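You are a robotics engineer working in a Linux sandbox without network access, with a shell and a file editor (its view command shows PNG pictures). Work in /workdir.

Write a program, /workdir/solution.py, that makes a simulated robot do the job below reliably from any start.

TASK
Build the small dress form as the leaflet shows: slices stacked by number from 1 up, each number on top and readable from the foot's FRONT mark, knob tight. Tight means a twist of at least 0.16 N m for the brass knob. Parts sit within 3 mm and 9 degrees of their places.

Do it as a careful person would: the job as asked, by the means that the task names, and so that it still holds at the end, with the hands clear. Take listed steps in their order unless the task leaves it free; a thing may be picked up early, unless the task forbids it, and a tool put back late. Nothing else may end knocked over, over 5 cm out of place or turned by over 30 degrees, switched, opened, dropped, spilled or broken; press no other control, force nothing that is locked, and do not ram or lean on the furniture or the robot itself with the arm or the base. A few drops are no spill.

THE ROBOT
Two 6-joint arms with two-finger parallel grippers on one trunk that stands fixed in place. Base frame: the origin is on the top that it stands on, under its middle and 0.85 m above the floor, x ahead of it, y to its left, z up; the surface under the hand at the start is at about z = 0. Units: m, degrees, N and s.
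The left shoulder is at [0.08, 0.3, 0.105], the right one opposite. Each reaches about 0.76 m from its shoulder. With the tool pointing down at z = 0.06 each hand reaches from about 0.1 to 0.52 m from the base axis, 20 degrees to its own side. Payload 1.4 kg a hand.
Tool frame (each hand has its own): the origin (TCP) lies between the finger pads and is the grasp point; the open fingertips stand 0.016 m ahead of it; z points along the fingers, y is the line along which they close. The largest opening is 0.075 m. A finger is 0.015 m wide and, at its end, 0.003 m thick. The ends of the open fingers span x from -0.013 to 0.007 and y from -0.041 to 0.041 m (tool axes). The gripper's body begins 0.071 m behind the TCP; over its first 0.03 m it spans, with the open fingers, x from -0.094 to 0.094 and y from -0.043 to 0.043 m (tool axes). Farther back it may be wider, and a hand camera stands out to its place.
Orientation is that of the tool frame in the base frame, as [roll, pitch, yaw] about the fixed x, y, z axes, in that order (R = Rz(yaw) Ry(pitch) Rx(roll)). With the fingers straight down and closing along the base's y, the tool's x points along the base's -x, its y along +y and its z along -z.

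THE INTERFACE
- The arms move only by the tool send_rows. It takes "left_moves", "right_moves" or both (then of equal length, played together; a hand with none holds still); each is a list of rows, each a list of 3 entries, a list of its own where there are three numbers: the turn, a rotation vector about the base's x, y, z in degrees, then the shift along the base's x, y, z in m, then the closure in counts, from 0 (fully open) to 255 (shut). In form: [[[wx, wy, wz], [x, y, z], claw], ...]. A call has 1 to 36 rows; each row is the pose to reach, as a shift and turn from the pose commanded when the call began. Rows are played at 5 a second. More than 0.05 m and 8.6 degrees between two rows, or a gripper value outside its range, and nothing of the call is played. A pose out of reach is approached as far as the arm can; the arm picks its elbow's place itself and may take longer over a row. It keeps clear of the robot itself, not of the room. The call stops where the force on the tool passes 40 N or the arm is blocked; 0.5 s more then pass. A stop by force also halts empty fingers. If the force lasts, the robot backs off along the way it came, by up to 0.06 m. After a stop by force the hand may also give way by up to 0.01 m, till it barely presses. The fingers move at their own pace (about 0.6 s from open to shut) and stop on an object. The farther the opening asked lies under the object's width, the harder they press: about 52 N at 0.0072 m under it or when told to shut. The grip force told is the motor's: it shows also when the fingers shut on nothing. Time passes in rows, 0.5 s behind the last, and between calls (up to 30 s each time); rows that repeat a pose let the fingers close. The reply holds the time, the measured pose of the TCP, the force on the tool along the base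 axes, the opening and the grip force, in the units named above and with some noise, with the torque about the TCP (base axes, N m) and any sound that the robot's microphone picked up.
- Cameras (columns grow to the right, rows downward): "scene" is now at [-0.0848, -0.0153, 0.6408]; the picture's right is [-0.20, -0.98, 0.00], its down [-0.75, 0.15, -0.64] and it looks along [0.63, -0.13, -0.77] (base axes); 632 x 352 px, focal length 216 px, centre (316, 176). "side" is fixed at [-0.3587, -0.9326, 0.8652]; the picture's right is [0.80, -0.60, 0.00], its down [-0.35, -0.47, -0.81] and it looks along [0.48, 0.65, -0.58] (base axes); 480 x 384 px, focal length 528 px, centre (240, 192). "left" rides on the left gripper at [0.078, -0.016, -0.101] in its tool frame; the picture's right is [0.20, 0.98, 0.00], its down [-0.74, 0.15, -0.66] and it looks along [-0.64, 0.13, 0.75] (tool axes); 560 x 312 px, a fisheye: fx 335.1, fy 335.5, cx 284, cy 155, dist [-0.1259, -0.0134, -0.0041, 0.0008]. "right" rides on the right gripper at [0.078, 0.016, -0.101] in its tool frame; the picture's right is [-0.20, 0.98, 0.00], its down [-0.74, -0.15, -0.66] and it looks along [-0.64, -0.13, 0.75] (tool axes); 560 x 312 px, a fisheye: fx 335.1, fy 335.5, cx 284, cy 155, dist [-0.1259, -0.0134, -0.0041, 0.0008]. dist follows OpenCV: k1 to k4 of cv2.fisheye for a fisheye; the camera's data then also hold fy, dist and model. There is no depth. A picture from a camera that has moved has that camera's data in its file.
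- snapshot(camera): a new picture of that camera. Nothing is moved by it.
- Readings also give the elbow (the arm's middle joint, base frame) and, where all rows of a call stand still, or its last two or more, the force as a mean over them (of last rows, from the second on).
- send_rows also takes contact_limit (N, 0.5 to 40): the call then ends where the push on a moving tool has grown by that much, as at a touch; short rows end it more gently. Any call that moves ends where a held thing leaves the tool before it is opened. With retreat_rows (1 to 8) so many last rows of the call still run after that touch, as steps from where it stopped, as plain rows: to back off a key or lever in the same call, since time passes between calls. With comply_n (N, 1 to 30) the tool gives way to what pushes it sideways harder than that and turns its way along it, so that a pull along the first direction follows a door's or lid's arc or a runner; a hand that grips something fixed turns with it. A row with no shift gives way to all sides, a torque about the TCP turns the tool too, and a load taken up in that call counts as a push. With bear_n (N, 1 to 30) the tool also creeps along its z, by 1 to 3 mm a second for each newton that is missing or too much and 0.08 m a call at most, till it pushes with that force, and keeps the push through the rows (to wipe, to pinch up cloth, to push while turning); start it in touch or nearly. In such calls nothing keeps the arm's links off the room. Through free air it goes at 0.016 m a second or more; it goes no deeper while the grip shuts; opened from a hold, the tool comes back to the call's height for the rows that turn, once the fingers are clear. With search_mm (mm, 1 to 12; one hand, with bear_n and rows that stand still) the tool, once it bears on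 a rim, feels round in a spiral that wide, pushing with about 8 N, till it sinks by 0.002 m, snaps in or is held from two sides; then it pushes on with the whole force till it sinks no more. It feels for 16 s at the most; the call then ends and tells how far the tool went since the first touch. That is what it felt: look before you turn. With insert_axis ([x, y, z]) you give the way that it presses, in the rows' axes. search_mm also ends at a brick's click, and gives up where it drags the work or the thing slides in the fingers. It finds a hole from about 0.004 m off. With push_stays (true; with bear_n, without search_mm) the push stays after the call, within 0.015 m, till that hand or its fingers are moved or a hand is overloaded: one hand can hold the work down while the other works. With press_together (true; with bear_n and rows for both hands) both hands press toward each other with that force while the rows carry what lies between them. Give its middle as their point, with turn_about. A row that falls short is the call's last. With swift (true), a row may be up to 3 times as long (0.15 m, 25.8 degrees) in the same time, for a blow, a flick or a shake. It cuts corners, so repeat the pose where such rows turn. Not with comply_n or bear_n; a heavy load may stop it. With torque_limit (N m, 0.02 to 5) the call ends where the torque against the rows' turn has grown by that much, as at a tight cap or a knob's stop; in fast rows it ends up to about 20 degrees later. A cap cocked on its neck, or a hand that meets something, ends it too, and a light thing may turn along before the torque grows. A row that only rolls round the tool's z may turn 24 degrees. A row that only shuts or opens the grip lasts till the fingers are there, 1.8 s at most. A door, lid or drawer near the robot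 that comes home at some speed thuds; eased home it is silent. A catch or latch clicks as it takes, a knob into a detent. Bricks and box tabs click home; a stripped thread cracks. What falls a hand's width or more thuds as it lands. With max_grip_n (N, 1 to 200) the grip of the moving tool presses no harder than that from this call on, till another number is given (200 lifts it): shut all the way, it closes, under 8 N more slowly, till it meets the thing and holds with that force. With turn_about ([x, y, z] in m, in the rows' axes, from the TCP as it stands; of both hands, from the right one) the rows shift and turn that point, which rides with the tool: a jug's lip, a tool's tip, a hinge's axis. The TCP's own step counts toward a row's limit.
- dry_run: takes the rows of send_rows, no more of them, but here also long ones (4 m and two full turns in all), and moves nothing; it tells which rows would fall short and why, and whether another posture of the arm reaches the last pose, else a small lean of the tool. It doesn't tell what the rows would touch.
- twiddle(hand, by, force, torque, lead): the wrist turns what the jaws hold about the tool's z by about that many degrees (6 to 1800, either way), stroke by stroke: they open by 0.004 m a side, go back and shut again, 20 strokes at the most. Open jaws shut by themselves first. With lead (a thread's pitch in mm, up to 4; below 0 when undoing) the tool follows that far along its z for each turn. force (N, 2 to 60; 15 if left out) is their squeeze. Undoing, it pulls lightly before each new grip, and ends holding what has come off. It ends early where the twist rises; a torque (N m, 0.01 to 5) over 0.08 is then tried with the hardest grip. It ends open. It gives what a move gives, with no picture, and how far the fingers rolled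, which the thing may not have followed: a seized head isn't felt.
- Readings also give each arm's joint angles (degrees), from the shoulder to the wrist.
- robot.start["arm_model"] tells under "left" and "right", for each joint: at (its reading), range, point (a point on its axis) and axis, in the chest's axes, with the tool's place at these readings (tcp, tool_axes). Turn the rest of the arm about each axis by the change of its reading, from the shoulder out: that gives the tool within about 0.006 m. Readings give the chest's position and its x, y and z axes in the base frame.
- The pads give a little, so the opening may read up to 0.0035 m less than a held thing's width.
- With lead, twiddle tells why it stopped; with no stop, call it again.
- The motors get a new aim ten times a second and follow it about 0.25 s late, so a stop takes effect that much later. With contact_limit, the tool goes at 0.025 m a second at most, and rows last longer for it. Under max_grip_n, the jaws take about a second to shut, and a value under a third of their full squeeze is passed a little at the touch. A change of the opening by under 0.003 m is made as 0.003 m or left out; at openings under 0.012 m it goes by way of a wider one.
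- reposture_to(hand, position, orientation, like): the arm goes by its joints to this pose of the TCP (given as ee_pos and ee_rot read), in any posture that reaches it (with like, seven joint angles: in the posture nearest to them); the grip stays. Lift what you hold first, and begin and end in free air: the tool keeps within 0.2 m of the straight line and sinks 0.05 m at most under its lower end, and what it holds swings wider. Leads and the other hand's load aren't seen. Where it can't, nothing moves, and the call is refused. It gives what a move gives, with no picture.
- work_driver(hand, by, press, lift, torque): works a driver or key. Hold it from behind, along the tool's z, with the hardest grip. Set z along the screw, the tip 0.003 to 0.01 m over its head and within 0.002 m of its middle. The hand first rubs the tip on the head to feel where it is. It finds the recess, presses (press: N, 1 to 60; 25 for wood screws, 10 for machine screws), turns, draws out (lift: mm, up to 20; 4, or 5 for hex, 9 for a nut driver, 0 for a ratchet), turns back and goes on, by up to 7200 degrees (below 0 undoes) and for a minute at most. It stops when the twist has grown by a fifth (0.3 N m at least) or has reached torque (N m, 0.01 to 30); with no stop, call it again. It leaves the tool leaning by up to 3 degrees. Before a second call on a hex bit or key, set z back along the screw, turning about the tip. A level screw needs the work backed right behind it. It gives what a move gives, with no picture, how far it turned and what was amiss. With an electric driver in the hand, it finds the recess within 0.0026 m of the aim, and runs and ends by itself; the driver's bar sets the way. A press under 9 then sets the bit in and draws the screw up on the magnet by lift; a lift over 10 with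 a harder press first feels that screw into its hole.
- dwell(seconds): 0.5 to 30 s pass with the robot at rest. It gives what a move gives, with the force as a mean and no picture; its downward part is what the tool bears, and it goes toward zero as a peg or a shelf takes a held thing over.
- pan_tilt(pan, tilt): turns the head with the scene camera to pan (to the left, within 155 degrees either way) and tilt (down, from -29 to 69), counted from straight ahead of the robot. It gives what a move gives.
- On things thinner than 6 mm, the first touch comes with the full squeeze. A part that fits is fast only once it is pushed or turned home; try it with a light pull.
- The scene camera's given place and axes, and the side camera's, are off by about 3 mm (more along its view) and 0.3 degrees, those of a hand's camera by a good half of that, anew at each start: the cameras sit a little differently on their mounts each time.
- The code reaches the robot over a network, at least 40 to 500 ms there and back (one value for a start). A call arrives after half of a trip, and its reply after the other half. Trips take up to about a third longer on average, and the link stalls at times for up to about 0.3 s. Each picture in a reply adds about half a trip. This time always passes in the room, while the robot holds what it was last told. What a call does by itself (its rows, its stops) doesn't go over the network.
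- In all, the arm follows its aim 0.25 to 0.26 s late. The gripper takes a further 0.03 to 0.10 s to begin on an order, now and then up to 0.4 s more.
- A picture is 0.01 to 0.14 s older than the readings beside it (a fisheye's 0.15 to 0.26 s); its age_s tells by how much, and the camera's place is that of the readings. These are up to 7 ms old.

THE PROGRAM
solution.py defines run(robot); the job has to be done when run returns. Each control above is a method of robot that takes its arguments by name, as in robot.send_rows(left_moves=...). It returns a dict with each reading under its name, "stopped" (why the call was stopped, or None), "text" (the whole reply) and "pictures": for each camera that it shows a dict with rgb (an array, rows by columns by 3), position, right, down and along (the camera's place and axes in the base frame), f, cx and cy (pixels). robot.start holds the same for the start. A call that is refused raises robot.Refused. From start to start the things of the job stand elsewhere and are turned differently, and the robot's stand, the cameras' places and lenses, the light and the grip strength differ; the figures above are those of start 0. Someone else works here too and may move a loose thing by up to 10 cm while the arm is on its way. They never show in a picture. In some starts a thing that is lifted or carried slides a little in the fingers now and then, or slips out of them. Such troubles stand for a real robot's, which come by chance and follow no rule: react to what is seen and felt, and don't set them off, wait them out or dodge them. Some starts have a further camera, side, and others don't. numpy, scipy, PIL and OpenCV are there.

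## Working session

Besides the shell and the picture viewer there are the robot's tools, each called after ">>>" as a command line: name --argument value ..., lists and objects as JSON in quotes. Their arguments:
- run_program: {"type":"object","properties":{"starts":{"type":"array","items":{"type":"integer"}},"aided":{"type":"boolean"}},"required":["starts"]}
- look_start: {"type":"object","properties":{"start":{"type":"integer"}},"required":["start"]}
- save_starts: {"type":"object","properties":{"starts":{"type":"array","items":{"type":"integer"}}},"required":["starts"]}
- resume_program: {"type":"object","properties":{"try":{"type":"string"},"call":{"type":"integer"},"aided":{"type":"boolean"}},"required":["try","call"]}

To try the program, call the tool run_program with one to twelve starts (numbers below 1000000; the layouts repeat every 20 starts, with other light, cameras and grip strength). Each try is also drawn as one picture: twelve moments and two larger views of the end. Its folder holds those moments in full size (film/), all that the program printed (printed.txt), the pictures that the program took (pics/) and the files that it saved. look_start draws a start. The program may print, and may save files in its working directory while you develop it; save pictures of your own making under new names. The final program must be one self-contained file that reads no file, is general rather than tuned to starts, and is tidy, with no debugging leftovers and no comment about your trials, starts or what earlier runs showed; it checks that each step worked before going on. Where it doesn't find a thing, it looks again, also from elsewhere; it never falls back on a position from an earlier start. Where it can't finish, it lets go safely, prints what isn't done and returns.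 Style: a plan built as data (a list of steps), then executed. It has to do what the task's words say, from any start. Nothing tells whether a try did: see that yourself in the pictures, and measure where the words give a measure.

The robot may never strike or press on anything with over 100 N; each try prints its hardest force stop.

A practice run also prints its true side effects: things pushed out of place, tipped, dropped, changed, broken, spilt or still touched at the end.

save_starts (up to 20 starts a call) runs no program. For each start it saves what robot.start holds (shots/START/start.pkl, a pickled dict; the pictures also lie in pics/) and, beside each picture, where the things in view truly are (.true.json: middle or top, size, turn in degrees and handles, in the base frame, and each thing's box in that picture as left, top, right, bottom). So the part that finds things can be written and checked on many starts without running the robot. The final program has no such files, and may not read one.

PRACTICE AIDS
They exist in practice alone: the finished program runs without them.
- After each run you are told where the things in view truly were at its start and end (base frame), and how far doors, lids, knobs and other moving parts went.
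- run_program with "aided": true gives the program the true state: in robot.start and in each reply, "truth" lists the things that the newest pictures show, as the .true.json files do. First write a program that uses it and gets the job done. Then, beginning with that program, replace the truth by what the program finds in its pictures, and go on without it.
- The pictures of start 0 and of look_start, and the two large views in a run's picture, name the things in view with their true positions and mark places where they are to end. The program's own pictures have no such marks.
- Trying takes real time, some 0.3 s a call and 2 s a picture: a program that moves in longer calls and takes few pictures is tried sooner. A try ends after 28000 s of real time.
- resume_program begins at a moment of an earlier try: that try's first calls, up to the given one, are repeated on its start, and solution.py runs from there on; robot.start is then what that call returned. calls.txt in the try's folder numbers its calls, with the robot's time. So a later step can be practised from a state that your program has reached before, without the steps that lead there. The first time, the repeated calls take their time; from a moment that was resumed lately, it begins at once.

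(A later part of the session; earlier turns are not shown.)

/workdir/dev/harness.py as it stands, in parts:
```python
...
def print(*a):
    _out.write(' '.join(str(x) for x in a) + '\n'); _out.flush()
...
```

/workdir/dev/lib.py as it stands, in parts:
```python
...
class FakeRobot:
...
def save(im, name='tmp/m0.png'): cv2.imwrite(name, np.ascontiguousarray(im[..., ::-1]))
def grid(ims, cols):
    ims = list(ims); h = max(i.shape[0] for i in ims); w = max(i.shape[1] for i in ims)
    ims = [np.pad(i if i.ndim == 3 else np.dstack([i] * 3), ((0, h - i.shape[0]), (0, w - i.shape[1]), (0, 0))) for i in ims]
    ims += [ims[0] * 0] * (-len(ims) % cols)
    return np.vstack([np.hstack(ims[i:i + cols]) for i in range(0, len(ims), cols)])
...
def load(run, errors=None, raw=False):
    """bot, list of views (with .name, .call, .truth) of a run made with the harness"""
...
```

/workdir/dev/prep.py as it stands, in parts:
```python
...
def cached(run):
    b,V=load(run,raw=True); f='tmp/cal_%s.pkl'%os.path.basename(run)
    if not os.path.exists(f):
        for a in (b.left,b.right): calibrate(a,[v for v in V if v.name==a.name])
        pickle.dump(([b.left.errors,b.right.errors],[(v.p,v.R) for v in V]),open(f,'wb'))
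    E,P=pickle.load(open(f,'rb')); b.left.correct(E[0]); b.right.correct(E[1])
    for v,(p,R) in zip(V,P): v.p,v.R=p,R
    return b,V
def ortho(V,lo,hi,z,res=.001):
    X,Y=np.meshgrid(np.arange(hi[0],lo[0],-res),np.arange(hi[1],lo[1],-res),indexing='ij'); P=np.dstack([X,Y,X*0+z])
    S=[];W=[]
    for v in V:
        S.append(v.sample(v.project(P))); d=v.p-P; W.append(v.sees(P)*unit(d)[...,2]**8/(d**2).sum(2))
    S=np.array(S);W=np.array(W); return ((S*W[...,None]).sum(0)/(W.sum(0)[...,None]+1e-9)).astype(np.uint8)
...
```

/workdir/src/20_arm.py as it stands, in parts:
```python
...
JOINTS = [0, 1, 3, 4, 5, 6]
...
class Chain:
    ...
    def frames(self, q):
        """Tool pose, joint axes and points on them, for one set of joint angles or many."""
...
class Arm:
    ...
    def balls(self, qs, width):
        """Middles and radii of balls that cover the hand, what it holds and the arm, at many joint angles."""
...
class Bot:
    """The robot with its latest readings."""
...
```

```bash
cd /workdir; cat src/30_calibration.py src/40_fitting.py src/50_planning.py
```

```text
# ---------------------------------------------------------------- calibration

POSE_SPREAD = np.r_[[0.0004] * 3, np.radians([0.08] * 3)]     # how well a camera follows the kinematics
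ANCHOR_SPREAD = 0.0007                                        # how well the first reading tells the tool's place


def feature_tracks(views):
    """Features seen in three or more views, as arrays of view number, track number and ray."""
    sift, rays, marks = cv2.SIFT_create(1000, contrastThreshold=0.012), [], []
    for view in views:
        free = cv2.erode(view.free * (cv2.blur(view.rgb.max(2), (15, 15)) > 12), np.ones((5, 5)))
        keys, described = sift.detectAndCompute(cv2.cvtColor(view.rgb, cv2.COLOR_RGB2GRAY), free)
        rays.append(view.rays(np.array([key.pt for key in keys]) - 0.25))
        marks.append(np.sqrt(described / described.sum(1, keepdims=True)))
    first = np.cumsum([0] + [len(r) for r in rays])
    links = []
    for i, j in zip(*np.triu_indices(len(views), 1)):
        alike = marks[i] @ marks[j].T
        best = alike.argmax(1)
        gaps = np.sqrt(np.maximum(1 - np.partition(alike, -2, axis=1)[:, -2:], 0))
        a = np.flatnonzero((gaps[:, 1] < 0.75 * gaps[:, 0]) & (alike.argmax(0)[best] == np.arange(len(best))))
        across = unit(np.cross(views[j].p - views[i].p, rays[i][a] @ views[i].R.T))
        a = a[np.abs((across * (rays[j][best[a]] @ views[j].R.T)).sum(1)) < 0.15]
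        if len(a) < 15:
            continue
        flat = [ray[:, :2] / ray[:, 2:] for ray in (rays[i][a], rays[j][best[a]])]
        agree = cv2.findEssentialMat(*flat, np.eye(3), cv2.USAC_ACCURATE, 0.999, 0.003)[1]
        if agree is not None and agree.sum() >= max(14, 0.4 * len(a)):
            links.append(np.c_[first[i] + a, first[j] + best[a]][agree[:, 0] > 0])
    links = np.vstack(links)
    graph = sparse.coo_matrix((np.ones(len(links)), links.T), shape=(first[-1], first[-1]))
    track = connected_components(graph, directed=False)[1]
    seen_in = np.repeat(np.arange(len(views)), np.diff(first))
    size = np.bincount(track)
    distinct = np.bincount(np.unique(np.c_[track, seen_in], axis=0)[:, 0])
    keep = ((size >= 3) & (size == distinct))[track]
    return seen_in[keep], np.unique(track[keep], return_inverse=True)[1], np.vstack(rays)[keep]


def summed(index, values):
    total = np.zeros((index.max() + 1,) + values.shape[1:])
    np.add.at(total, index, values)
    return total


def kinematic_terms(arm, views, errors):
    """How far views, first reading and errors are from what is expected, in spreads, view by view."""
    gaps = []
    for view in views:
        p, R = arm.camera(view.joints, errors)
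        gaps.append(np.r_[view.p - p, rotvec(view.R @ R.T)] / POSE_SPREAD)
    anchor = arm.model.corrected(errors).forward(arm.anchor[0])[0] - arm.anchor[1] + [0.0005, 0, 0.0005]
    return np.r_[np.ravel(gaps), anchor / ANCHOR_SPREAD, (errors - ERROR_MEAN) / ERROR_SPREAD]


def calibrate(arm, views):
    """Fit the arm's errors and the views' poses to the features in them, by bundle adjustment."""
    seen, track, ray = feature_tracks(views)
    n, errors = len(views), arm.errors
    p, R = np.array([view.p for view in views]), np.array([view.R for view in views])
    way = np.einsum("nij,nj->ni", R[seen], ray)
    off_ray = 1.001 * np.eye(3) - way[:, :, None] * way[:, None, :]
    points = np.linalg.solve(summed(track, off_ray), summed(track, off_ray @ (p[seen] + 0.6 * way)[..., None]))[..., 0]
    first = unit(np.cross(ray, [0, 1.0, 0]))
    across = np.stack([first, np.cross(ray, first)], 1) * views[0].f[0]
    for step in range(32):
        distance = np.linalg.norm(points[track] - p[seen], axis=1)
        way = (points[track] - p[seen]) / distance[:, None]
        basis = across @ R[seen].transpose(0, 2, 1)
        miss = np.einsum("nij,nj->ni", basis, way)
        ahead = np.einsum("nij,nj,ni->n", R[seen], ray, way) > 0
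        blur = max(0.5, 20 * 0.8 ** step)
        weight = ahead / (0.64 * (blur ** 2 + (miss ** 2).sum(1)))
        by_point = basis @ (np.eye(3) - way[:, :, None] * way[:, None, :]) / distance[:, None, None]
        by_camera = np.concatenate([-by_point, basis @ skew(way)], 2)
        point_t, camera_t = (d.transpose(0, 2, 1) * weight[:, None, None] for d in (by_point, by_camera))
        point_h, point_g = summed(track, point_t @ by_point), summed(track, point_t @ miss[..., None])
        point_h += np.eye(3) * (3 / ((points - p.mean(0)) ** 2).sum(1))[:, None, None]
        inverse = np.linalg.inv(point_h)
        mixed = np.zeros((len(points), n, 6, 3))
        mixed[track, seen] = camera_t @ by_point
        mixed = mixed.reshape(len(points), 6 * n, 3)
        reduced = mixed @ inverse

        gaps = kinematic_terms(arm, views, errors)
        if step % 8 == 0:
            by_error = [kinematic_terms(arm, views, errors + 0.01 * e) - gaps for e in np.eye(len(errors))]
            slope = np.c_[np.eye(len(gaps), 6 * n) / np.tile(POSE_SPREAD, n), 100 * np.transpose(by_error)]
        trust = np.ones(len(gaps))
        trust[:6 * n] = np.repeat(1 / np.sqrt(1 + (gaps[:6 * n].reshape(n, 6) ** 2).mean(1) / 2), 6)
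        h, g = slope.T @ (trust[:, None] * slope), slope.T @ (trust * gaps)
        h[:6 * n, :6 * n] -= np.tensordot(reduced, mixed, ([0, 2], [0, 2]))
        g[:6 * n] -= (reduced @ point_g).sum(0)[:, 0]
        for i in range(n):
            own, mine = slice(6 * i, 6 * i + 6), seen == i
            h[own, own] += (camera_t[mine] @ by_camera[mine]).sum(0)
            g[own] += (camera_t[mine] @ miss[mine, :, None]).sum(0)[:, 0]
        change = -np.linalg.solve(h, g)
        points = points - (inverse @ (point_g + (change[:6 * n] @ mixed)[..., None]))[..., 0]
        errors, change = errors + change[6 * n:], change[:6 * n].reshape(n, 6)
        p, R = p + change[:, :3], Rotation.from_rotvec(change[:, 3:]).as_matrix() @ R
        for view, place, axes in zip(views, p, R):
            view.p, view.R = place, axes
    arm.correct(errors)
    return np.linalg.inv(h)[6 * n:, 6 * n:], np.sum(np.linalg.norm(miss, axis=1) < 1)


# ---------------------------------------------------------------- fitting shapes to edges

HOLE = 0.0125
STUD = 0.015


class Thing:
    """An oval or round disc with a square hole. p is the middle of the hole's top, x the long axis;
    the disc's own middle lies bulge along y from the hole, and its top lies boss under the hole's."""

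    def __init__(self, name, length, width, height, bulge=0.0, tint=None, boss=0.0):
        self.name, self.tint, self.boss = name, tint, boss
        self.size = np.array([length, width, height], float)
        self.p, self.R, self.bulge, self.hole = None, np.eye(3), bulge, HOLE

    def changed(self, step):
        """A copy shifted, turned and resized by the ten numbers of step."""
        other = copy.copy(self)
        other.p, other.R = self.p + step[:3], turn(step[3:6]) @ self.R
        other.size, other.bulge, other.hole = self.size + step[6:9], self.bulge + step[9], self.hole + step[10]
        return other

    def moved(self, p, R):
        """A copy turned by R and then shifted by p."""
        other = copy.copy(self)
        other.p, other.R = p + R @ self.p, R @ self.R
        return other

    def middle(self):
        return self.p + self.R @ [0, self.bulge, -self.boss - self.size[2] / 2]

    def balls(self):
        """Balls (x, y, z, radius) in a row that cover the thing."""
        length, width, height = self.size
        row = np.linspace(-1, 1, 3)[:, None] * self.R[:, 0] * (length - width) / 2
        return np.c_[self.middle() + row, np.full(3, width / 2)]

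    def posts(self):
        """Upright cylinders (x, y, radius, top) that cover the thing."""
        balls = self.balls()
        return np.c_[balls[:, [0, 1, 3]], np.full(len(balls), self.p[2] - self.boss)]

    def outline(self, eye):
        """Points on the edges, the edges' directions there, and which of them face the eye."""
        angle = np.linspace(0, 2 * np.pi, 40, endpoint=False)
        a, b, height = self.size * [0.5, 0.5, 1]
        rim = np.c_[a * np.cos(angle), b * np.sin(angle) + self.bulge, 0 * angle - self.boss]
        along = np.c_[-a * np.sin(angle), b * np.cos(angle), 0 * angle]
        local = (eye - self.p) @ self.R
        facing = (unit(np.cross(along, UP)) * unit(local - rim)).sum(1)
        side = np.c_[np.full(4, 0.5), np.linspace(-0.3, 0.3, 4), np.zeros(4)] * self.hole
        quarters = [yawed(90 * i) for i in range(4)]
        points = [rim, rim - height * UP] + [side @ quarter.T for quarter in quarters]
        ways = [along, along] + [np.tile(quarter[:, 1], (4, 1)) for quarter in quarters]
        shown = [(facing < 0) | (local[2] > 0), facing > 0.15, np.full(16, local[2] > 0.2 * np.linalg.norm(local))]
        return self.p + np.vstack(points) @ self.R.T, unit(np.vstack(ways)) @ self.R.T, np.concatenate(shown)


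class Spine(Thing):
    """The square rod. p is the middle of its shoulder, on which the stud stands; bare is how much of it shows."""

    bare = 0.2

    def balls(self):
        return np.c_[self.p + np.linspace(STUD, -self.size[2], 14)[:, None] * self.R[:, 2], np.full(14, 0.012)]

    def posts(self):
        return np.array([[self.p[0], self.p[1], 0.01, self.p[2] + STUD]])

    def outline(self, eye):
        local = (eye - self.p) @ self.R
        corners = np.array([[1, 1, 0], [1, -1, 0], [-1, 1, 0], [-1, -1, 0]]) * self.size / 2
        facing = (corners[:, :2] * (local - corners)[:, :2] > 0).sum(1)
        depths = np.arange(0.004, self.bare, 0.005)
        edges = (corners[:, None] - depths[:, None] * UP).reshape(-1, 3)
        points = np.vstack([edges])
        shown = np.repeat(facing == 1, len(depths))
        return self.p + points @ self.R.T, np.tile(self.R[:, 2], (len(points), 1)), shown


def edge_near(view, pixels, normals, reach):
    """Offset along each normal of the clearest edge within reach pixels, and its contrast."""
    offsets = np.arange(-reach - 1.5, reach + 1.6, 0.5)
    lines = pixels[:, None] + offsets[:, None] * normals[:, None]
    aside = normals[:, None, ::-1] * [1, -1]
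    profile = sum(view.sample(lines + shift * aside) for shift in (-1, 0, 1)) / 3
    contrast = np.linalg.norm(profile[:, 4:] - profile[:, :-4], axis=2)
    offsets = offsets[2:-2]
    peak = (contrast[:, 1:-1] >= contrast[:, :-2]) & (contrast[:, 1:-1] >= contrast[:, 2:])
    best = (peak * np.sqrt(contrast[:, 1:-1]) * np.exp(-0.5 * (offsets[1:-1] / reach) ** 2)).argmax(1) + 1
    before, at, after = (contrast[np.arange(len(best)), best + i] for i in (-1, 0, 1))
    fine = 0.25 * (after - before) / np.maximum(2 * at - before - after, 1e-6)
    return offsets[best] + np.clip(fine, -0.25, 0.25), at * peak.any(1)


def fit(thing, views, spread, reaches=(6, 4, 3, 2, 2)):
    """Move a thing onto its edges in the views. spread says how far each of its numbers may change.

    Gives the fitted copy; its support is the share of its visible outline that lies on an edge.
    """
    spread = np.asarray(spread, float)
    free, total = np.flatnonzero(spread), np.zeros(len(spread))
    fitted = thing.changed(total)
    for reach in reaches:
        nudged = [thing.changed(total + 1e-5 * np.eye(len(spread))[i]) for i in free]
        slopes, misses, contrasts = [], [], []
        for view in views:
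            points, ways, shown = fitted.outline(view.p)
            shown &= view.sees(points)
            if shown.sum() < 8:
                continue
            pixels = view.project(points[shown])
            normals = unit(view.project(points[shown] + 1e-4 * ways[shown]) - pixels)[:, ::-1] * [1, -1]
            miss, contrast = edge_near(view, pixels, normals, reach)
            moved = np.array([view.project(other.outline(view.p)[0][shown]) for other in nudged])
            slopes.append(((moved - pixels) * normals).sum(2).T / 1e-5)
            misses.append(miss)
            contrasts.append(contrast)
        if not misses:
            fitted.support, fitted.count = 0.0, 0
            return fitted
        slope, miss, contrast = np.vstack(slopes), np.concatenate(misses), np.concatenate(contrasts)
        step = np.zeros(len(free))
        for scale in reach * np.array([1, 0.5, 0.3, 0.2]):
            weight = np.minimum(contrast / 25, 1) / (1 + ((miss - slope @ step) / scale) ** 2) / 0.5 ** 2
            step = np.linalg.solve(slope.T @ (weight[:, None] * slope) + np.diag(spread[free] ** -2),
                                   slope.T @ (weight * miss) - total[free] / spread[free] ** 2)
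        total[free] += step
        fitted = thing.changed(total)
    fitted.support = np.mean((np.abs(miss - slope @ step) < 0.9) & (contrast > 8))
    fitted.count = len(miss)
    return fitted


# ---------------------------------------------------------------- free paths

EFFORT = np.array([1.0, 1.0, 1.0, 0.6, 0.6, 0.4])       # how much a degree of each joint counts on a path
POLE = [0.0, 0.0, 0.05, 0.7]                            # the robot's own neck, as a post
BENCH = np.array([[-0.15, -0.47], [0.5, 0.47]])         # corners of the work area; things may stand around it
HEADROOM = 0.42
CORNERS = [[0.43, y, 0.12, 0.3] for y in (-0.48, 0.48)]  # left alone until they have been looked at


class Space:
    """What the arms keep clear of: the bench, the things on it, the surroundings and each other."""

    def __init__(self, bot):
        self.bot, self.things = bot, {}
        self.unknown, self.floor = CORNERS, 0.05
        self.chance = np.random.default_rng(0)

    def clearance(self, arm, qs, width=None, but=()):
        """The least gap at each set of joint angles."""
        centres, radii = arm.balls(np.atleast_2d(qs), arm.width() if width is None else width)
        posts = np.vstack([POLE] + self.unknown + [thing.posts() for name, thing in self.things.items() if name not in but])
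        aside = np.linalg.norm(centres[..., None, :2] - posts[:, :2], axis=3) - posts[:, 2]
        above = centres[..., None, 2] - posts[:, 3]
        to_posts = np.where((aside > 0) & (above > 0), np.hypot(aside, above), np.maximum(aside, above)).min(2)
        inside = np.minimum(centres[..., :2] - BENCH[0], BENCH[1] - centres[..., :2]).min(2)
        other = self.bot.right if arm is self.bot.left else self.bot.left
        theirs, their_radii = other.balls(other.aim[None], other.width())
        to_other = (np.linalg.norm(centres[:, :, None] - theirs[0], axis=3) - their_radii).min(2) - 0.02
        gaps = [to_posts, to_other, centres[..., 2] - self.floor, np.maximum(inside + 0.02, centres[..., 2] - HEADROOM)]
        return (np.min(gaps, 0) - radii).min(1)

    def travel(self, arm, goal, settle=False, margin=0.025):
        """Bring an arm to joint angles on a free path through a roadmap of random postures."""
        ends = np.array([arm.aim, goal])
        at_ends = self.clearance(arm, ends) - 0.003

        def steps(a, b, size):
            return np.linspace(a, b, int(np.abs((b - a) * EFFORT).max() / size) + 2)[1:]

        def free(qs):
            away = np.linalg.norm((qs[:, None] - ends) * EFFORT, axis=2)
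            return self.clearance(arm, qs) > np.minimum(margin, (at_ends + 0.0006 * away).min(1))

        nodes, rng = ends, self.chance
        for count in (0, 150, 500):
            vias = ends[0] + rng.uniform(-0.2, 1.2, (count, 1)) * (goal - ends[0])
            vias = vias + rng.normal(size=(count, 6)) * rng.uniform(5, 30, (count, 1))
            vias = np.clip(vias, arm.limits[:, 0] + 5, arm.limits[:, 1] - 5)
            vias[:, 4] = np.clip(vias[:, 4], 25, 155)
            nodes = np.vstack([nodes, vias[free(vias)]]) if count else nodes
            cost = np.linalg.norm((nodes[:, None] - nodes) * EFFORT, axis=2) + 10
            for _ in range(2 * count + 1):
                length, before = dijkstra(cost, indices=1, return_predecessors=True)
                if np.isinf(length[0]):
                    break
                path = [0]
                while path[-1] != 1:
                    path.append(before[path[-1]])
                legs = list(zip(path, path[1:]))
                blocked = [(a, b) for a, b in legs if not free(steps(nodes[a], nodes[b], 2.5)).all()]
                if not blocked:
                    aims = [q for a, b in legs for q in [*steps(nodes[a], nodes[b], 5), nodes[b]]]
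                    return arm.follow(aims[:-1], settle)
                for a, b in blocked:
                    cost[a, b] = cost[b, a] = np.inf
        raise Trouble("no free path for the %s arm" % arm.name)

    def reach(self, arm, p, R, settle=False):
        q = arm.true.solve(p, R)
        if arm.room(q) < 2:
            raise Trouble("the %s hand cannot reach" % arm.name)
        self.travel(arm, q, settle)

    def usable(self, arm, p, R, margin):
        """The joint angles of those tool poses that the arm reaches with a margin around it."""
        qs = arm.true.solve(p, R)
        qs = qs[arm.room(qs) > 4]
        return qs[self.clearance(arm, qs) > margin] if len(qs) else qs

    def vantages(self, arm, points, count):
        """Postures from which the camera sees the points steeply, closely and from all sides."""
        eye, need, chosen = copy.copy(arm.eye), np.ones(len(points)), []
        for sector in np.linspace(-1, 1, count) * min(100, 18 * count):
            targets = points[self.chance.choice(len(points), 300, p=need / need.sum())]
            swing, lean, roll, far = self.chance.uniform([-35, -30, -0.3, 0.16], [35, 20, 0.3, 0.28], (300, 4)).T
            R = tool(arm.true.azimuth(targets) + sector + swing, lean) @ turn(roll[:, None] * [1, 0, 0])
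            p = targets - R @ arm.mount[0] - far[:, None] * (R @ unit(np.array([-0.4, 0, 1])))
            options = []
            for q in self.usable(arm, p, R, 0.028)[:40]:
                eye.p, eye.R = arm.camera(q, arm.errors)
                options.append((eye.quality(points), q))
            if options:
                quality, q = max(options, key=lambda option: option[0] @ need)
                need = need * (1 - 0.7 * quality)
                chosen.append(q)
        return chosen
```

```bash
cd /workdir; cat dev/harness.py dev/lib.py dev/prep.py dev/e16.py dev/show.py
```

```text
# ---- development harness (not part of the final program)
import pickle, time, traceback, os
np.set_printoptions(precision=2, suppress=True, linewidth=220)
_out = open('out.txt', 'w'); LOG = []; TRUTH = {}; COUNT = [0]
_print = print
def print(*a):
    _out.write(' '.join(str(x) for x in a) + '\n'); _out.flush()
_call = Bot.call
def _logged(self, control, **kw):
    r = _call(self, control, **kw); COUNT[0] += 1
    if 'truth' in r: TRUTH['now'] = r['truth']
    if r.get('stopped'): print('   !! stop', COUNT[0], r['stopped'])
    for k in r:
        if k not in TRUTH['keys'] and k not in ('taken', 'truth') and 'joints allow' not in k and 'mean force' not in k: print('   !! note', COUNT[0], k, ':', str(r[k])[:200])
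    LOG.append(('call', COUNT[0], control, {k: v for k, v in r.items() if k not in ('pictures', 'text')}))
    if control == 'snapshot' and kw['camera'] in ('scene', 'side'):
        LOG.append(('fixed', COUNT[0], kw['camera'], {k: v for k, v in r['pictures'][kw['camera']].items() if k != 'rgb'}))
    return r
Bot.call = _logged
_look = Arm.look
def _looked(self, *a, **k):
    v = _look(self, *a, **k)
    LOG.append(('view', COUNT[0], self.name, dict(links=v.joints, width=self.width(), errors=self.errors.copy())))
    return v
Arm.look = _looked
def state(arm, tag=''):
    r = arm.bot.reading; p, R = arm.pose(); pa, Ra = arm.true.forward(arm.aim)
    print(tag, '#%d' % COUNT[0], 't', r['time'], arm.name, 'at', p * 1e3, 'err', (p - pa) * 1e3, np.degrees(rotvec(R @ Ra.T)), 'F', r[arm.name + '_force'], r[arm.name + '_moment'], 'w', r[arm.name + '_gripper_width'], r[arm.name + '_grasp_force'])
def truth(i, tag='', quiet=False):
    t = TRUTH['now'][i]
    if not quiet: print('   truth', tag, t['name'], t['centre'], t['yaw'], t['tilt'])
    return np.array(t['centre']), t['yaw']
class _P(pickle.Pickler):
    def persistent_id(self, o):
        if isinstance(o, type) and globals().get(o.__name__) is o and o.__module__ == __name__: return o.__name__
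class _U(pickle.Unpickler):
    def persistent_load(self, n): return globals()[n]
_follow = Arm.follow
def _followed(self, aims, settle=False, **k):
    _follow(self, aims, settle, **k)
    if settle: LOG.append(('settle', COUNT[0], self.name, dict(aim=self.aim, command=self.command, motors=self.motors(), joints=self.joints(), load=self.load)))
Arm.follow = _followed
def checkpoint(bot, extra=None):
    robot, bot.robot = bot.robot, None
    with open('state%04d.pkl' % COUNT[0], 'wb') as f: _P(f).dump((bot, extra, COUNT[0], LOG[0]))
    bot.robot = robot
    print('== checkpoint', COUNT[0])
def restore(robot, run, call):
    bot, extra, COUNT[0], LOG[0] = _U(open('/workdir/runs/%s/state%04d.pkl' % (run, call), 'rb')).load()
    TRUTH['keys'] = set(LOG[0][1])
    bot.robot = robot
    return bot, extra
def guarded(f):
    def run(robot):
        TRUTH['now'] = robot.start.get('truth'); TRUTH['keys'] = set(robot.start)
        LOG.append(('start', {k: v for k, v in robot.start.items()}))
        try: f(robot)
        except Exception: print(traceback.format_exc())
        finally: pickle.dump(LOG, open('log.pkl', 'wb'))
    return run
CAL = {13: ([0,-0.22,0.31,3.5,-0.72,-4.53,-0.96,1.18,0.02,0.12,-0.21,0.01,17.8,-1.46,-6.51,0.1,-1.09], [0.01,0.5,-0.36,0.38,0.87,-0.13,-1.05,-0.33,-1.19,-0.04,-0.19,0.01,2.06,2.73,-2.28,0.1,-1.1]),
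       10: ([0.01,0.37,-0.65,-1.56,1.43,0.68,1.78,-1.34,-3.52,0.11,-0.22,0.04,-7.27,-3.44,-2.74,0.1,-1.1], [0.01,0.36,-0.17,0.19,2.02,0.81,0.35,2.07,-4.16,0.04,-0.19,-0.07,1.99,5.3,-2.24,0.1,-1.1])}
def calibrated(robot):
    b = Bot(robot); n = 13 if robot.start['truth'][0]['yaw'] == -84 else 10
    for a, e in zip((b.left, b.right), CAL[n]): a.correct(np.array(e, float))
    return b
# loads the program's sources for offline work
import pickle, glob, sys, json, os
import numpy as np
np.set_printoptions(precision=2, suppress=True, linewidth=220)
for _f in sorted(glob.glob('/workdir/src/*.py')):
    exec(compile(open(_f).read(), _f, 'exec'), globals())
class FakeRobot:
    def __init__(s, start): s.start = start
def fakebot(n):
    return Bot(FakeRobot(pickle.load(open('/workdir/shots/%d/start.pkl' % n, 'rb'))))
def plot(x, y, xl, yl, size=(560, 260), hl=(), title='', colour=(0, 0, 200), im=None):
    if im is None: im = np.full((size[1], size[0], 3), 255, np.uint8)
    u = lambda a: ((np.asarray(a, float) - xl[0]) / (xl[1] - xl[0]) * size[0]).astype(int)
    v = lambda a: ((yl[1] - np.asarray(a, float)) / (yl[1] - yl[0]) * size[1]).astype(int)
    for z in hl: cv2.line(im, (0, int(v(z))), (size[0], int(v(z))), (255, 0, 0), 1)
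    for a, b in zip(u(x), v(y)): cv2.circle(im, (int(a), int(b)), 1, colour, -1)
    cv2.putText(im, title, (4, 14), 0, .45, (0, 0, 0)); cv2.rectangle(im, (0, 0), (size[0] - 1, size[1] - 1), (0, 0, 0))
    return im
def save(im, name='tmp/m0.png'): cv2.imwrite(name, np.ascontiguousarray(im[..., ::-1]))
def grid(ims, cols):
    ims = list(ims); h = max(i.shape[0] for i in ims); w = max(i.shape[1] for i in ims)
    ims = [np.pad(i if i.ndim == 3 else np.dstack([i] * 3), ((0, h - i.shape[0]), (0, w - i.shape[1]), (0, 0))) for i in ims]
    ims += [ims[0] * 0] * (-len(ims) % cols)
    return np.vstack([np.hstack(ims[i:i + cols]) for i in range(0, len(ims), cols)])
from PIL import Image
def load(run, errors=None, raw=False):
    """bot, list of views (with .name, .call, .truth) of a run made with the harness"""
    L = pickle.load(open(run + '/log.pkl', 'rb')); b = Bot(FakeRobot(L[0][1]))
    fs = sorted([f for f in glob.glob(run + '/pics/*.png') if not os.path.basename(f).startswith('000') and 'scene' not in f], key=lambda f: int(os.path.basename(f).split('_')[0]))
    V = []; tr = L[0][1].get('truth')
    for e in L[1:]:
        if e[0] == 'call': tr = e[3].get('truth', tr)
        if e[0] == 'view':
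            f = fs[len(V)]; assert e[2] in f
            a = getattr(b, e[2]); a.correct((e[3]['errors'] if len(e[3]['errors']) > 12 and not raw else ERROR_MEAN) if errors is None else errors[e[2]])
            v = View(dict(L[0][1]['pictures'][e[2]], rgb=np.array(Image.open(f).convert('RGB'))))
            a.placed(v, e[3]['links'], e[3]['width']); v.name, v.call, v.truth, v.width, v.file = e[2], e[1], tr, e[3]['width'], f
            V.append(v)
    return b, V
def draw(v, things=(), scale=2, mask=True):
    im = cv2.resize(v.rgb, None, fx=scale, fy=scale, interpolation=cv2.INTER_CUBIC)
    if mask:
        cs = cv2.findContours(cv2.resize(v.free, None, fx=scale, fy=scale, interpolation=0), cv2.RETR_LIST, 1)[0]; cv2.drawContours(im, cs, -1, (255, 255, 0), 1)
    for t in things:
        P, _, s = t.outline(v.p); s = s & v.sees(P)
        for u in (v.project(P[s]) + .5) * scale - .5: cv2.circle(im, tuple((u * 8).round().astype(int).tolist()), 8, (0, 255, 0), -1, cv2.LINE_AA, 3)
    return im[::-1, ::-1] if v.dist is not None else im
# calibrated views of the survey runs, cached
from lib import *
def cached(run):
    b,V=load(run,raw=True); f='tmp/cal_%s.pkl'%os.path.basename(run)
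    if not os.path.exists(f):
        for a in (b.left,b.right): calibrate(a,[v for v in V if v.name==a.name])
        pickle.dump(([b.left.errors,b.right.errors],[(v.p,v.R) for v in V]),open(f,'wb'))
    E,P=pickle.load(open(f,'rb')); b.left.correct(E[0]); b.right.correct(E[1])
    for v,(p,R) in zip(V,P): v.p,v.R=p,R
    return b,V
def ortho(V,lo,hi,z,res=.001):
    X,Y=np.meshgrid(np.arange(hi[0],lo[0],-res),np.arange(hi[1],lo[1],-res),indexing='ij'); P=np.dstack([X,Y,X*0+z])
    S=[];W=[]
    for v in V:
        S.append(v.sample(v.project(P))); d=v.p-P; W.append(v.sees(P)*unit(d)[...,2]**8/(d**2).sum(2))
    S=np.array(S);W=np.array(W); return ((S*W[...,None]).sum(0)/(W.sum(0)[...,None]+1e-9)).astype(np.uint8)
if __name__=='__main__':
    ims=[]
    for n in (13,10,16,7):
        b,V=cached('runs/008_start%d'%n); ims.append(ortho(V,(.12,-.52),(.5,.5),.021,.0012))
    save(grid(ims,1))
@guarded
def run(robot):
    b = Bot(robot); sp = Space(b)
    for a in (b.left, b.right): sp.reach(a, np.array([0.25, 0.3 * a.side, 0.17]), tool(0, 10))
    for a in (b.left, b.right):
        P = np.array([[x, y * a.side, .02] for x in np.arange(.15, .46, .03) for y in np.arange(-.04, .48, .03)])
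        t = time.time(); Q = sp.vantages(a, P, 16); print(len(Q), time.time() - t)
        for q in Q: sp.travel(a, q); a.look()
        if a is b.right:
            s = Spine('spine', .012, .012, .253); s.p = truth(1)[0] + [0, 0, .12]; sp.things['spine'] = s; sp.unknown = []
            P = np.array([[x, y, .03] for x in np.arange(.30, .46, .02) for y in np.arange(-.47, -.34, .02)])
            for q in sp.vantages(a, P, 4): sp.travel(a, q); a.look()
        sp.reach(a, np.array([0.25, 0.3 * a.side, 0.17]), tool(0, 10))
import sys,glob
from PIL import Image, ImageDraw
# show.py run cols scale first last [crop]
run,cols,scale,a,b=sys.argv[1],int(sys.argv[2]),float(sys.argv[3]),int(sys.argv[4]),int(sys.argv[5])
crop=tuple(map(int,sys.argv[6].split(','))) if len(sys.argv)>6 else (0,0,560,312)
fs=sorted([f for f in glob.glob(run+'/pics/*.png') if not f.split('/')[-1].startswith('000')],key=lambda f:int(f.split('/')[-1].split('_')[0]))
print(len(fs)); fs=fs[a:b]
w,h=int((crop[2]-crop[0])*scale),int((crop[3]-crop[1])*scale)
W=Image.new('RGB',(w*cols,h*((len(fs)+cols-1)//cols)))
for i,f in enumerate(fs):
    im=Image.open(f)
    im=(im.rotate(180).crop(crop) if ('left' in f.split('/')[-1] or 'right' in f.split('/')[-1]) else im).resize((w,h),Image.LANCZOS)
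    ImageDraw.Draw(im).text((3,3),f'{a+i} '+f.split('/')[-1][:-4],fill='red'); W.paste(im,(w*(i%cols),h*(i//cols)))
W.save('tmp/m0.png')
```

```bash
cd /workdir; cat dev/e10.py; echo ------; cat dev/e14.py; for s in 103 104 107 109 111 116 118; do echo $s; cat runs/017_start$s/out.txt | tail -5; done
```

```text
def bear(arm, aims, force, at, rock=1.0):
    arm.play(aims, [arm.effort(q, np.array(force, float), at) + e for q, e in zip(aims, rocking([rock] * (len(aims) - 1) + [0]))])
@guarded
def run(robot):
    b = calibrated(robot); L, R = b.left, b.right
    foot, fyaw = np.array([.2749, -.0282, .0377]), -84.14; sp = np.array([.3890, -.4271, 0])
    rng = np.random.default_rng(0)
    for i in range(14):
        L.move(np.array([rng.uniform(.22, .42), rng.uniform(.1, .36), rng.uniform(.09, .17)]), tool(rng.uniform(-70, 30), rng.uniform(0, 45)), settle=True)
    L.move(np.array([0.33, 0.25, 0.18]), tool(0, 15))
    L.move(foot * [1, 1, 0] + [-0.02, 0.09, 0.09], tool(-75, 32), settle=True); L.look()
    R.move(np.array([0.36, -0.29, 0.17]), tool(0, 15))
    R.move(np.array([0.30, -0.33, 0.17]), tool(0, 40))
    H = tool(0, 62); g = sp + [-0.008, 0, 0.11]
    R.move(g + [-0.07, 0, 0], H, settle=True); R.look()
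    R.move(g, H, step=0.012, settle=True); state(R); R.look()
    R.grip(0, rows=5); state(R, 'gripped'); truth(1)
    p, M = R.pose(); at = M.T @ (sp + [0, 0, .0097] - p); axes = M.T.copy(); print('at', at * 1e3)
    R.load = 1.4
    R.move(g + [0, 0, 0.07], H, step=0.005); state(R, 'lifted'); truth(1)
    R.move(np.array([0.33, -0.25, 0.19]), tool(30, 62))
    F = yawed(fyaw + 180)
    def aim(bottom, tilt=0):
        S = F @ turn(np.radians(tilt) * np.array([-1, 1, 0])); M = S @ axes.T
        return foot + F @ (np.array(bottom) * 1e-3) - M @ at, M
    def where(tag):
        p, M = R.pose(); print('  ', tag, '#%d' % COUNT[0], 'bottom', F.T @ (p + M @ at - foot) * 1e3, 'turn', np.degrees(rotvec(F.T @ M @ axes)), 'F', b.reading['right_force'])
    R.move(*aim([0, 0, 30]))
    R.move(*aim([0, 0, 4]), step=0.01, settle=True); where('over'); L.look(); truth(1)
    checkpoint(b, (at, axes))
    for ox, oy in ((0, 0), (1.5, 1.5), (-1.5, -1.5), (1.5, -1.5)):
        print('trial', ox, oy); o = np.array([ox, oy, 0])
        R.move(*aim(o + [-2.5, -2.5, 7], 8), step=0.01, settle=True); where('tilted'); L.look()
        bear(R, R.line(*aim(o + [-2.5, -2.5, -2], 8), 0.001), [0, 0, 0], at, 0.8); where('down'); L.look()
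        bear(R, R.line(*aim(o + [3, 3, -4], 8), 0.0005), F @ [.5, .5, -.5], at); where('corner'); L.look()
        bear(R, R.line(*aim(o + [1, 1, -12], 0), 0.002), F @ [.5, .5, -.5], at); where('upright'); L.look()
        bear(R, R.line(*aim(o + [0, 0, -22], 0), 0.001), F @ [0, 0, -.5], at); where('in'); L.look(); truth(1)
        if oy == -1.5 and ox == 1.5: break
        bear(R, R.line(*aim(o + [0, 0, 15], 0), 0.002), F @ [0, 0, 0], at); where('out')
    for f in (-1, -3, -6, -12):
        bear(R, [R.joints()] * 12, [0, 0, f], at); where('push %g' % f)
    R.follow([R.joints()], settle=True); where('relaxed'); truth(1)
    R.load = 0; R.grip(0.05); state(R, 'open'); L.look(); truth(1); truth(0)
    R.move(R.pose()[0] + F @ [-0.06, 0, 0.02], R.pose()[1]); R.look(); truth(1); truth(0)
    checkpoint(b)
------
BULGE = [0, 1, 2, 2, 1, 0, 0, -1, -2, -4, -2, 0, 1]
def true_thing(i):
    t = TRUTH['now'][i]; th = Thing('t%d' % i, *t['size'], bulge=BULGE[i - 3] * 1e-3 if i > 2 else 0)
    th.R = yawed(t['yaw']); th.p = np.array(t['centre']) + [0, 0, t['size'][2] / 2 + .0015] - th.R[:, 1] * th.bulge
    return th
def ahead(h): return yawed(h)[:, 0]
def grasp(thing, h, lean, back, low=0.002):
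    l = np.radians(lean); p = thing.middle() - back * ahead(h)
    p[2] = thing.p[2] - min(thing.size[2], 0.02) + 0.016 * np.cos(l) + 0.006 * np.sin(l) + low
    return p, tool(h, lean)
def relook(sp, arm, thing, h):
    sp.reach(arm, thing.p + [0, 0, 0.075] - 0.03 * ahead(h), tool(h, 0)); v = arm.look()
    f = fit(thing, [v], [.01, .01, 0, 0, 0, .2, 0, 0, 0, 0, 0], (12, 8, 5, 3, 2, 2))
    print('  fit', f.name, f.p * 1e3, yaw_of(f.R), '%.2f' % f.support, 'moved', (f.p - thing.p) * 1e3); return f
def take(sp, arm, thing, h, lean, back):
    p, R = grasp(thing, h, lean, back)
    arm.grip(thing.size[1] + 0.022)
    sp.reach(arm, p + 0.05 * UP, R); arm.move(p + 0.006 * UP, R, step=0.012, settle=True); arm.move(p, R, step=0.003); state(arm, '  at')
    arm.grip(0, rows=4); state(arm, '  shut')
    p1, R1 = arm.pose(); held = thing.moved(-R1.T @ p1, R1.T); print('  held', held.p * 1e3, np.degrees(rotvec(held.R @ tool(0, lean) @ yawed(-yaw_of(thing.R) + h))))
    held.p[1] -= held.middle()[1]
    arm.held = held; del sp.things[thing.name]
    arm.move(p + 0.06 * UP, R, step=0.012)
def put(sp, arm, p, R):
    H = R @ arm.held.R.T; g = p - H @ arm.held.p
    sp.reach(arm, g + 0.05 * UP, H); arm.move(g - 0.002 * UP, H, step=0.008); state(arm, '  put')
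    arm.grip(arm.held.size[1] + 0.02); th = arm.held.moved(*arm.pose()); arm.held = None; th.R = yawed(yaw_of(th.R)); th.p[2] = p[2]; sp.things[th.name] = th
    arm.move(g + 0.06 * UP, H, step=0.015); return th
def thread(sp, arm, top, z_end, yaw, i):
    F = yawed(96); H = yawed(yaw) @ arm.held.R.T; at = arm.held.p - arm.held.R[:, 2] * arm.held.size[2]
    def aim(d): return top + F @ np.array(d) * 1e-3 - H @ at, H
    def where():
        p, M = arm.pose(); return F.T @ (p + M @ at - top) * 1e3
    def tr():
        a, s = TRUTH['now'][i], TRUTH['now'][1]; return (np.array(a['centre']) * 1e3 - [274, -29, 0]).round(), a['yaw'], a['tilt'], (np.array(s['centre'][:2]) * 1e3 - [274, -29]).round(), s['tilt']
    p, _ = aim([-30, 0, 55]); sp.reach(arm, p, yawed(-20) @ H); arm.move(*aim([-1, 0, 22]), step=.015, settle=True); arm.look(); print('hover', where(), tr())
    arm.bear(arm.line(*aim([-1, 0, 4]), .002))
    arm.bear(arm.line(*aim([-1, 0, -1]), .0008)); w1 = where()
    arm.bear([arm.aim] * 12, [0, 0, -1.2], at); w2 = where(); arm.look(); print('enter', w1, w2, tr())
    if w2[2] > -3.5: raise Trouble('out')
    z = -7; end = (z_end - top[2]) * 1e3
    while z > end:
        z = max(z - 40, end - 2); arm.bear(arm.line(*aim([-1, 0, z]), 0.004)); w = where(); arm.look(); print('  slide', z, w, arm.bot.reading['right_force'], tr())
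        if w[2] - z > 15: raise Trouble('jam')
    arm.bear([arm.aim] * 8, [0, 0, -1.2], at); arm.look(); print('  press', end, where(), tr())
    arm.follow([arm.joints()]); arm.grip(arm.held.size[1] + 0.016); arm.held = None
    p, M = arm.pose(); arm.move(p - 0.07 * ahead(96) + 0.01 * UP, M, step=0.012); arm.look(); print('  free', tr())
@guarded
def run(robot):
    b, sp = restore(robot, '013_start13', 163); L, R = b.left, b.right
    TRUTH['now'] = LOG[0][1]['truth']; foot, spine, fyaw = sp.things['foot'], sp.things['spine'], -84.14
    top = np.array([.2752, -.0282, .2625]); spine.p = top; z = foot.p[2] + .030; STAGE = np.array([.15, .03, .0015])
    for i, A, h in ((3, R, 90), (4, L, -90), (14, R, 90), (9, L, -90), (10, L, -90)):
        if i == 3: th = copy.copy(R.held)
        else:
            th = relook(sp, A, sp.things['t%d' % i], h); h += wrap(yaw_of(th.R) - h, 90)
            if A is L: sp.reach(R, np.array([.25, -.28, .17]), tool(10, 10))
            take(sp, A, th, h, 0, 0); truth(i)
            th = put(sp, A, STAGE + th.size[2] * UP, yawed(-90)); truth(i)
            if A is L: sp.reach(L, np.array([.3, .3, .15]), tool(0, 10))
            th = relook(sp, R, th, 90); h = 90 + wrap(yaw_of(th.R) - 90, 90)
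            take(sp, R, th, h, 50, 0.015); R.look(); truth(i)
        thread(sp, R, top, z, fyaw, i); z += th.size[2]
        th.p, th.R = foot.p * [1, 1, 0] + z * UP, foot.R; sp.things[th.name] = th
        checkpoint(b, sp)
103
16 0.7410533428192139
16 0.8029294013977051
   truth  square spine [0.39, -0.427, 0.142] -90.0 0
104
16 1.4440844058990479
16 0.8412353992462158
   truth  square spine [0.39, -0.427, 0.142] -90.0 0
107
16 1.2735896110534668
16 0.7245476245880127
   truth  square spine [0.39, -0.427, 0.142] -90.0 0
109
16 0.9529123306274414
16 0.657569408416748
   truth  square spine [0.399, -0.42, 0.142] -88.0 0
111
16 1.3502788543701172
16 0.5926299095153809
   truth  square spine [0.39, -0.427, 0.142] -90.0 0
116
16 0.8993570804595947
16 0.7064449787139893
   truth  square spine [0.39, -0.427, 0.142] -90.0 0
118
16 0.9286017417907715
16 0.8058137893676758
   truth  square spine [0.39, -0.427, 0.142] -90.0 0
```

```bash
cd /workdir; cat > dev/t17.py <<'E'
from lib import *
L=pickle.load(open('runs/017_start102/log.pkl','rb')); b=Bot(FakeRobot(L[0][1]))
for e in L[-4:]:
    if e[0]=='call':
        r=e[3]; print(e[1],e[2],r.get('left_ee_pos'),r.get('left_ee_rot'),r.get('left_joint angles'),r.get('left_elbow'),r.get('stopped'))
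r=L[-1][3]; q=np.array(r['left_joint angles'])[JOINTS]
c,rad=b.left.balls(q[None],.075); print(np.c_[c[0]*1e3,rad*1e3][18:])
print(b.left.true.frames(q)[3])
E
python3 dev/t17.py; cat runs/017_start102/calls.txt | tail -3 | cut -c1-600
```

```text
29 send_rows [0.3388, 0.0251, 0.1627] [-170.3, -14.9, -128.4] [31.7, 18.2, 0.0, 79.4, 74.2, 74.2, 85.6] [0.1469, 0.2461, 0.3558] None
30 snapshot None None None None None
31 send_rows [0.1779, 0.3475, 0.1109] [179.3, -5.8, -46.1] [-50.1, -34.4, 0.0, 132.9, 82.7, 84.3, 83.7] [-0.0231, 0.2008, 0.3229] None
[[144.41 349.66 192.99  23.  ]
 [176.15 380.14 193.21  23.  ]
 [105.05 390.7  188.54  23.  ]
 [136.79 421.17 188.76  23.  ]
 [138.04 387.88 217.64  34.  ]
 [135.18 390.61 252.42  34.  ]
 [132.31 393.33 287.2   34.  ]
 [183.57 351.89 234.28  14.  ]
 [211.49 330.01 235.28  14.  ]
 [241.64 305.83 234.63  18.  ]
 [145.82 407.19 273.54  48.  ]
 [-27.68 200.63 321.02  48.  ]
 [  4.45 239.17 326.33  48.  ]
 [ 36.58 277.7  331.65  48.  ]
 [ 68.72 316.23 336.97  48.  ]
 [100.85 354.77 342.28  48.  ]
 [132.98 393.3  347.6   48.  ]
 [ -7.71 223.59 277.87  48.  ]
 [ 12.27 246.55 234.72  48.  ]
 [ 32.24 269.51 191.57  48.  ]]
[[ 0.06  0.3   0.06]
 [ 0.07  0.32  0.11]
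 [-0.03  0.2   0.32]
 [ 0.13  0.39  0.35]
 [ 0.16  0.42  0.27]
 [ 0.14  0.39  0.24]]
29 49.5 s send_rows
30 49.7 s snapshot
31 54.5 s send_rows
```

View /workdir/start0/pics/000_side.png

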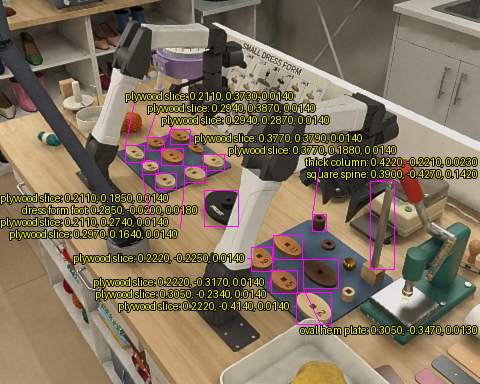

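```bash
cd /workdir; cat > dev/t18.py <<'E'
from prep import *
import time
ims=[]
for n in (103,104,107,109,111,116,118):
    t=time.time(); b,V=cached('runs/017_start%d'%n); print(n,len(V),time.time()-t); print(b.left.errors); print(b.right.errors)
    ims.append(ortho(V,(.12,-.52),(.5,.5),.021,.0014))
save(grid(ims,2))
E
python3 dev/t18.py
```

```text
103 36 3.810196876525879
[  0.02  -0.    -1.14  -0.09   4.01   1.47  -1.73  -0.82  -0.03  -0.11  -0.15   0.03  -2.7  -10.21  -7.77   0.1   -1.1 ]
[ 0.01 -0.09  0.22  1.7   1.6   0.94  0.84 -1.13 -2.51 -0.01  0.1   0.06  9.93  4.06 -4.55  0.1  -1.1 ]
104 36 4.0156731605529785
[-0.    0.3   0.39  0.67  0.13  0.39 -0.99  1.39 -1.97 -0.27  0.06 -0.05  6.31 -0.07 -0.93  0.1  -1.1 ]
[-0.    0.07  0.29  0.92 -0.78 -1.77 -2.39  0.91 -0.39 -0.15 -0.11 -0.06  6.98 -0.74 -2.81  0.1  -1.1 ]
107 36 5.244682550430298
[-0.01  0.21 -0.42  1.29 -0.63  2.57  0.24  0.97  0.5  -0.11 -0.23 -0.06  5.61  3.75 -4.96  0.1  -1.1 ]
[-0.01  0.39 -0.9   4.82 -0.84  0.42 -1.    0.87  0.06 -0.05 -0.09 -0.03 18.56 -2.4  -8.95  0.1  -1.09]
109 36 5.507101058959961
[ 0.    0.24 -0.59  0.2   0.34 -0.23  3.06  1.39 -4.3  -0.22 -0.2  -0.07  0.47 -1.07 -4.43  0.1  -1.1 ]
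[-0.02  0.55 -0.06 -0.57 -2.42  1.76  0.35 -1.07 -1.1  -0.07 -0.12  0.06 -0.73 -8.15 -0.67  0.1  -1.1 ]
111 35 6.144166707992554
[ 0.    0.67 -0.63 -0.23  0.05 -1.4   0.71 -0.13 -2.32 -0.29 -0.29  0.02 -1.55 -1.07 -1.88  0.1  -1.1 ]
[-0.    0.89 -0.48  2.47 -0.1  -0.2  -1.15 -0.17  1.05  0.32 -0.24 -0.   10.16  0.1  -2.55  0.1  -1.1 ]
116 36 5.285950660705566
[-0.    0.51 -0.66 -0.89  0.78  3.01 -0.99  1.32  0.77 -0.12 -0.05 -0.07 -4.58  0.16 -2.45  0.1  -1.1 ]
[-0.    0.21  0.72  0.42 -0.19  1.85 -2.27 -1.48 -3.49 -0.09 -0.25  0.06  6.46 -1.76 -0.2   0.1  -1.1 ]
118 36 5.484166383743286
[-0.01  0.16  0.43 -1.4  -1.44 -0.23 -0.76  0.74 -1.75 -0.11 -0.23 -0.02 -2.07  4.02 -0.17  0.1  -1.1 ]
[-0.01  0.59  0.72  2.28 -1.8  -3.19 -0.33  1.63 -0.91  0.22  0.08 -0.09 14.11 -2.46  0.07  0.1  -1.1 ]
```

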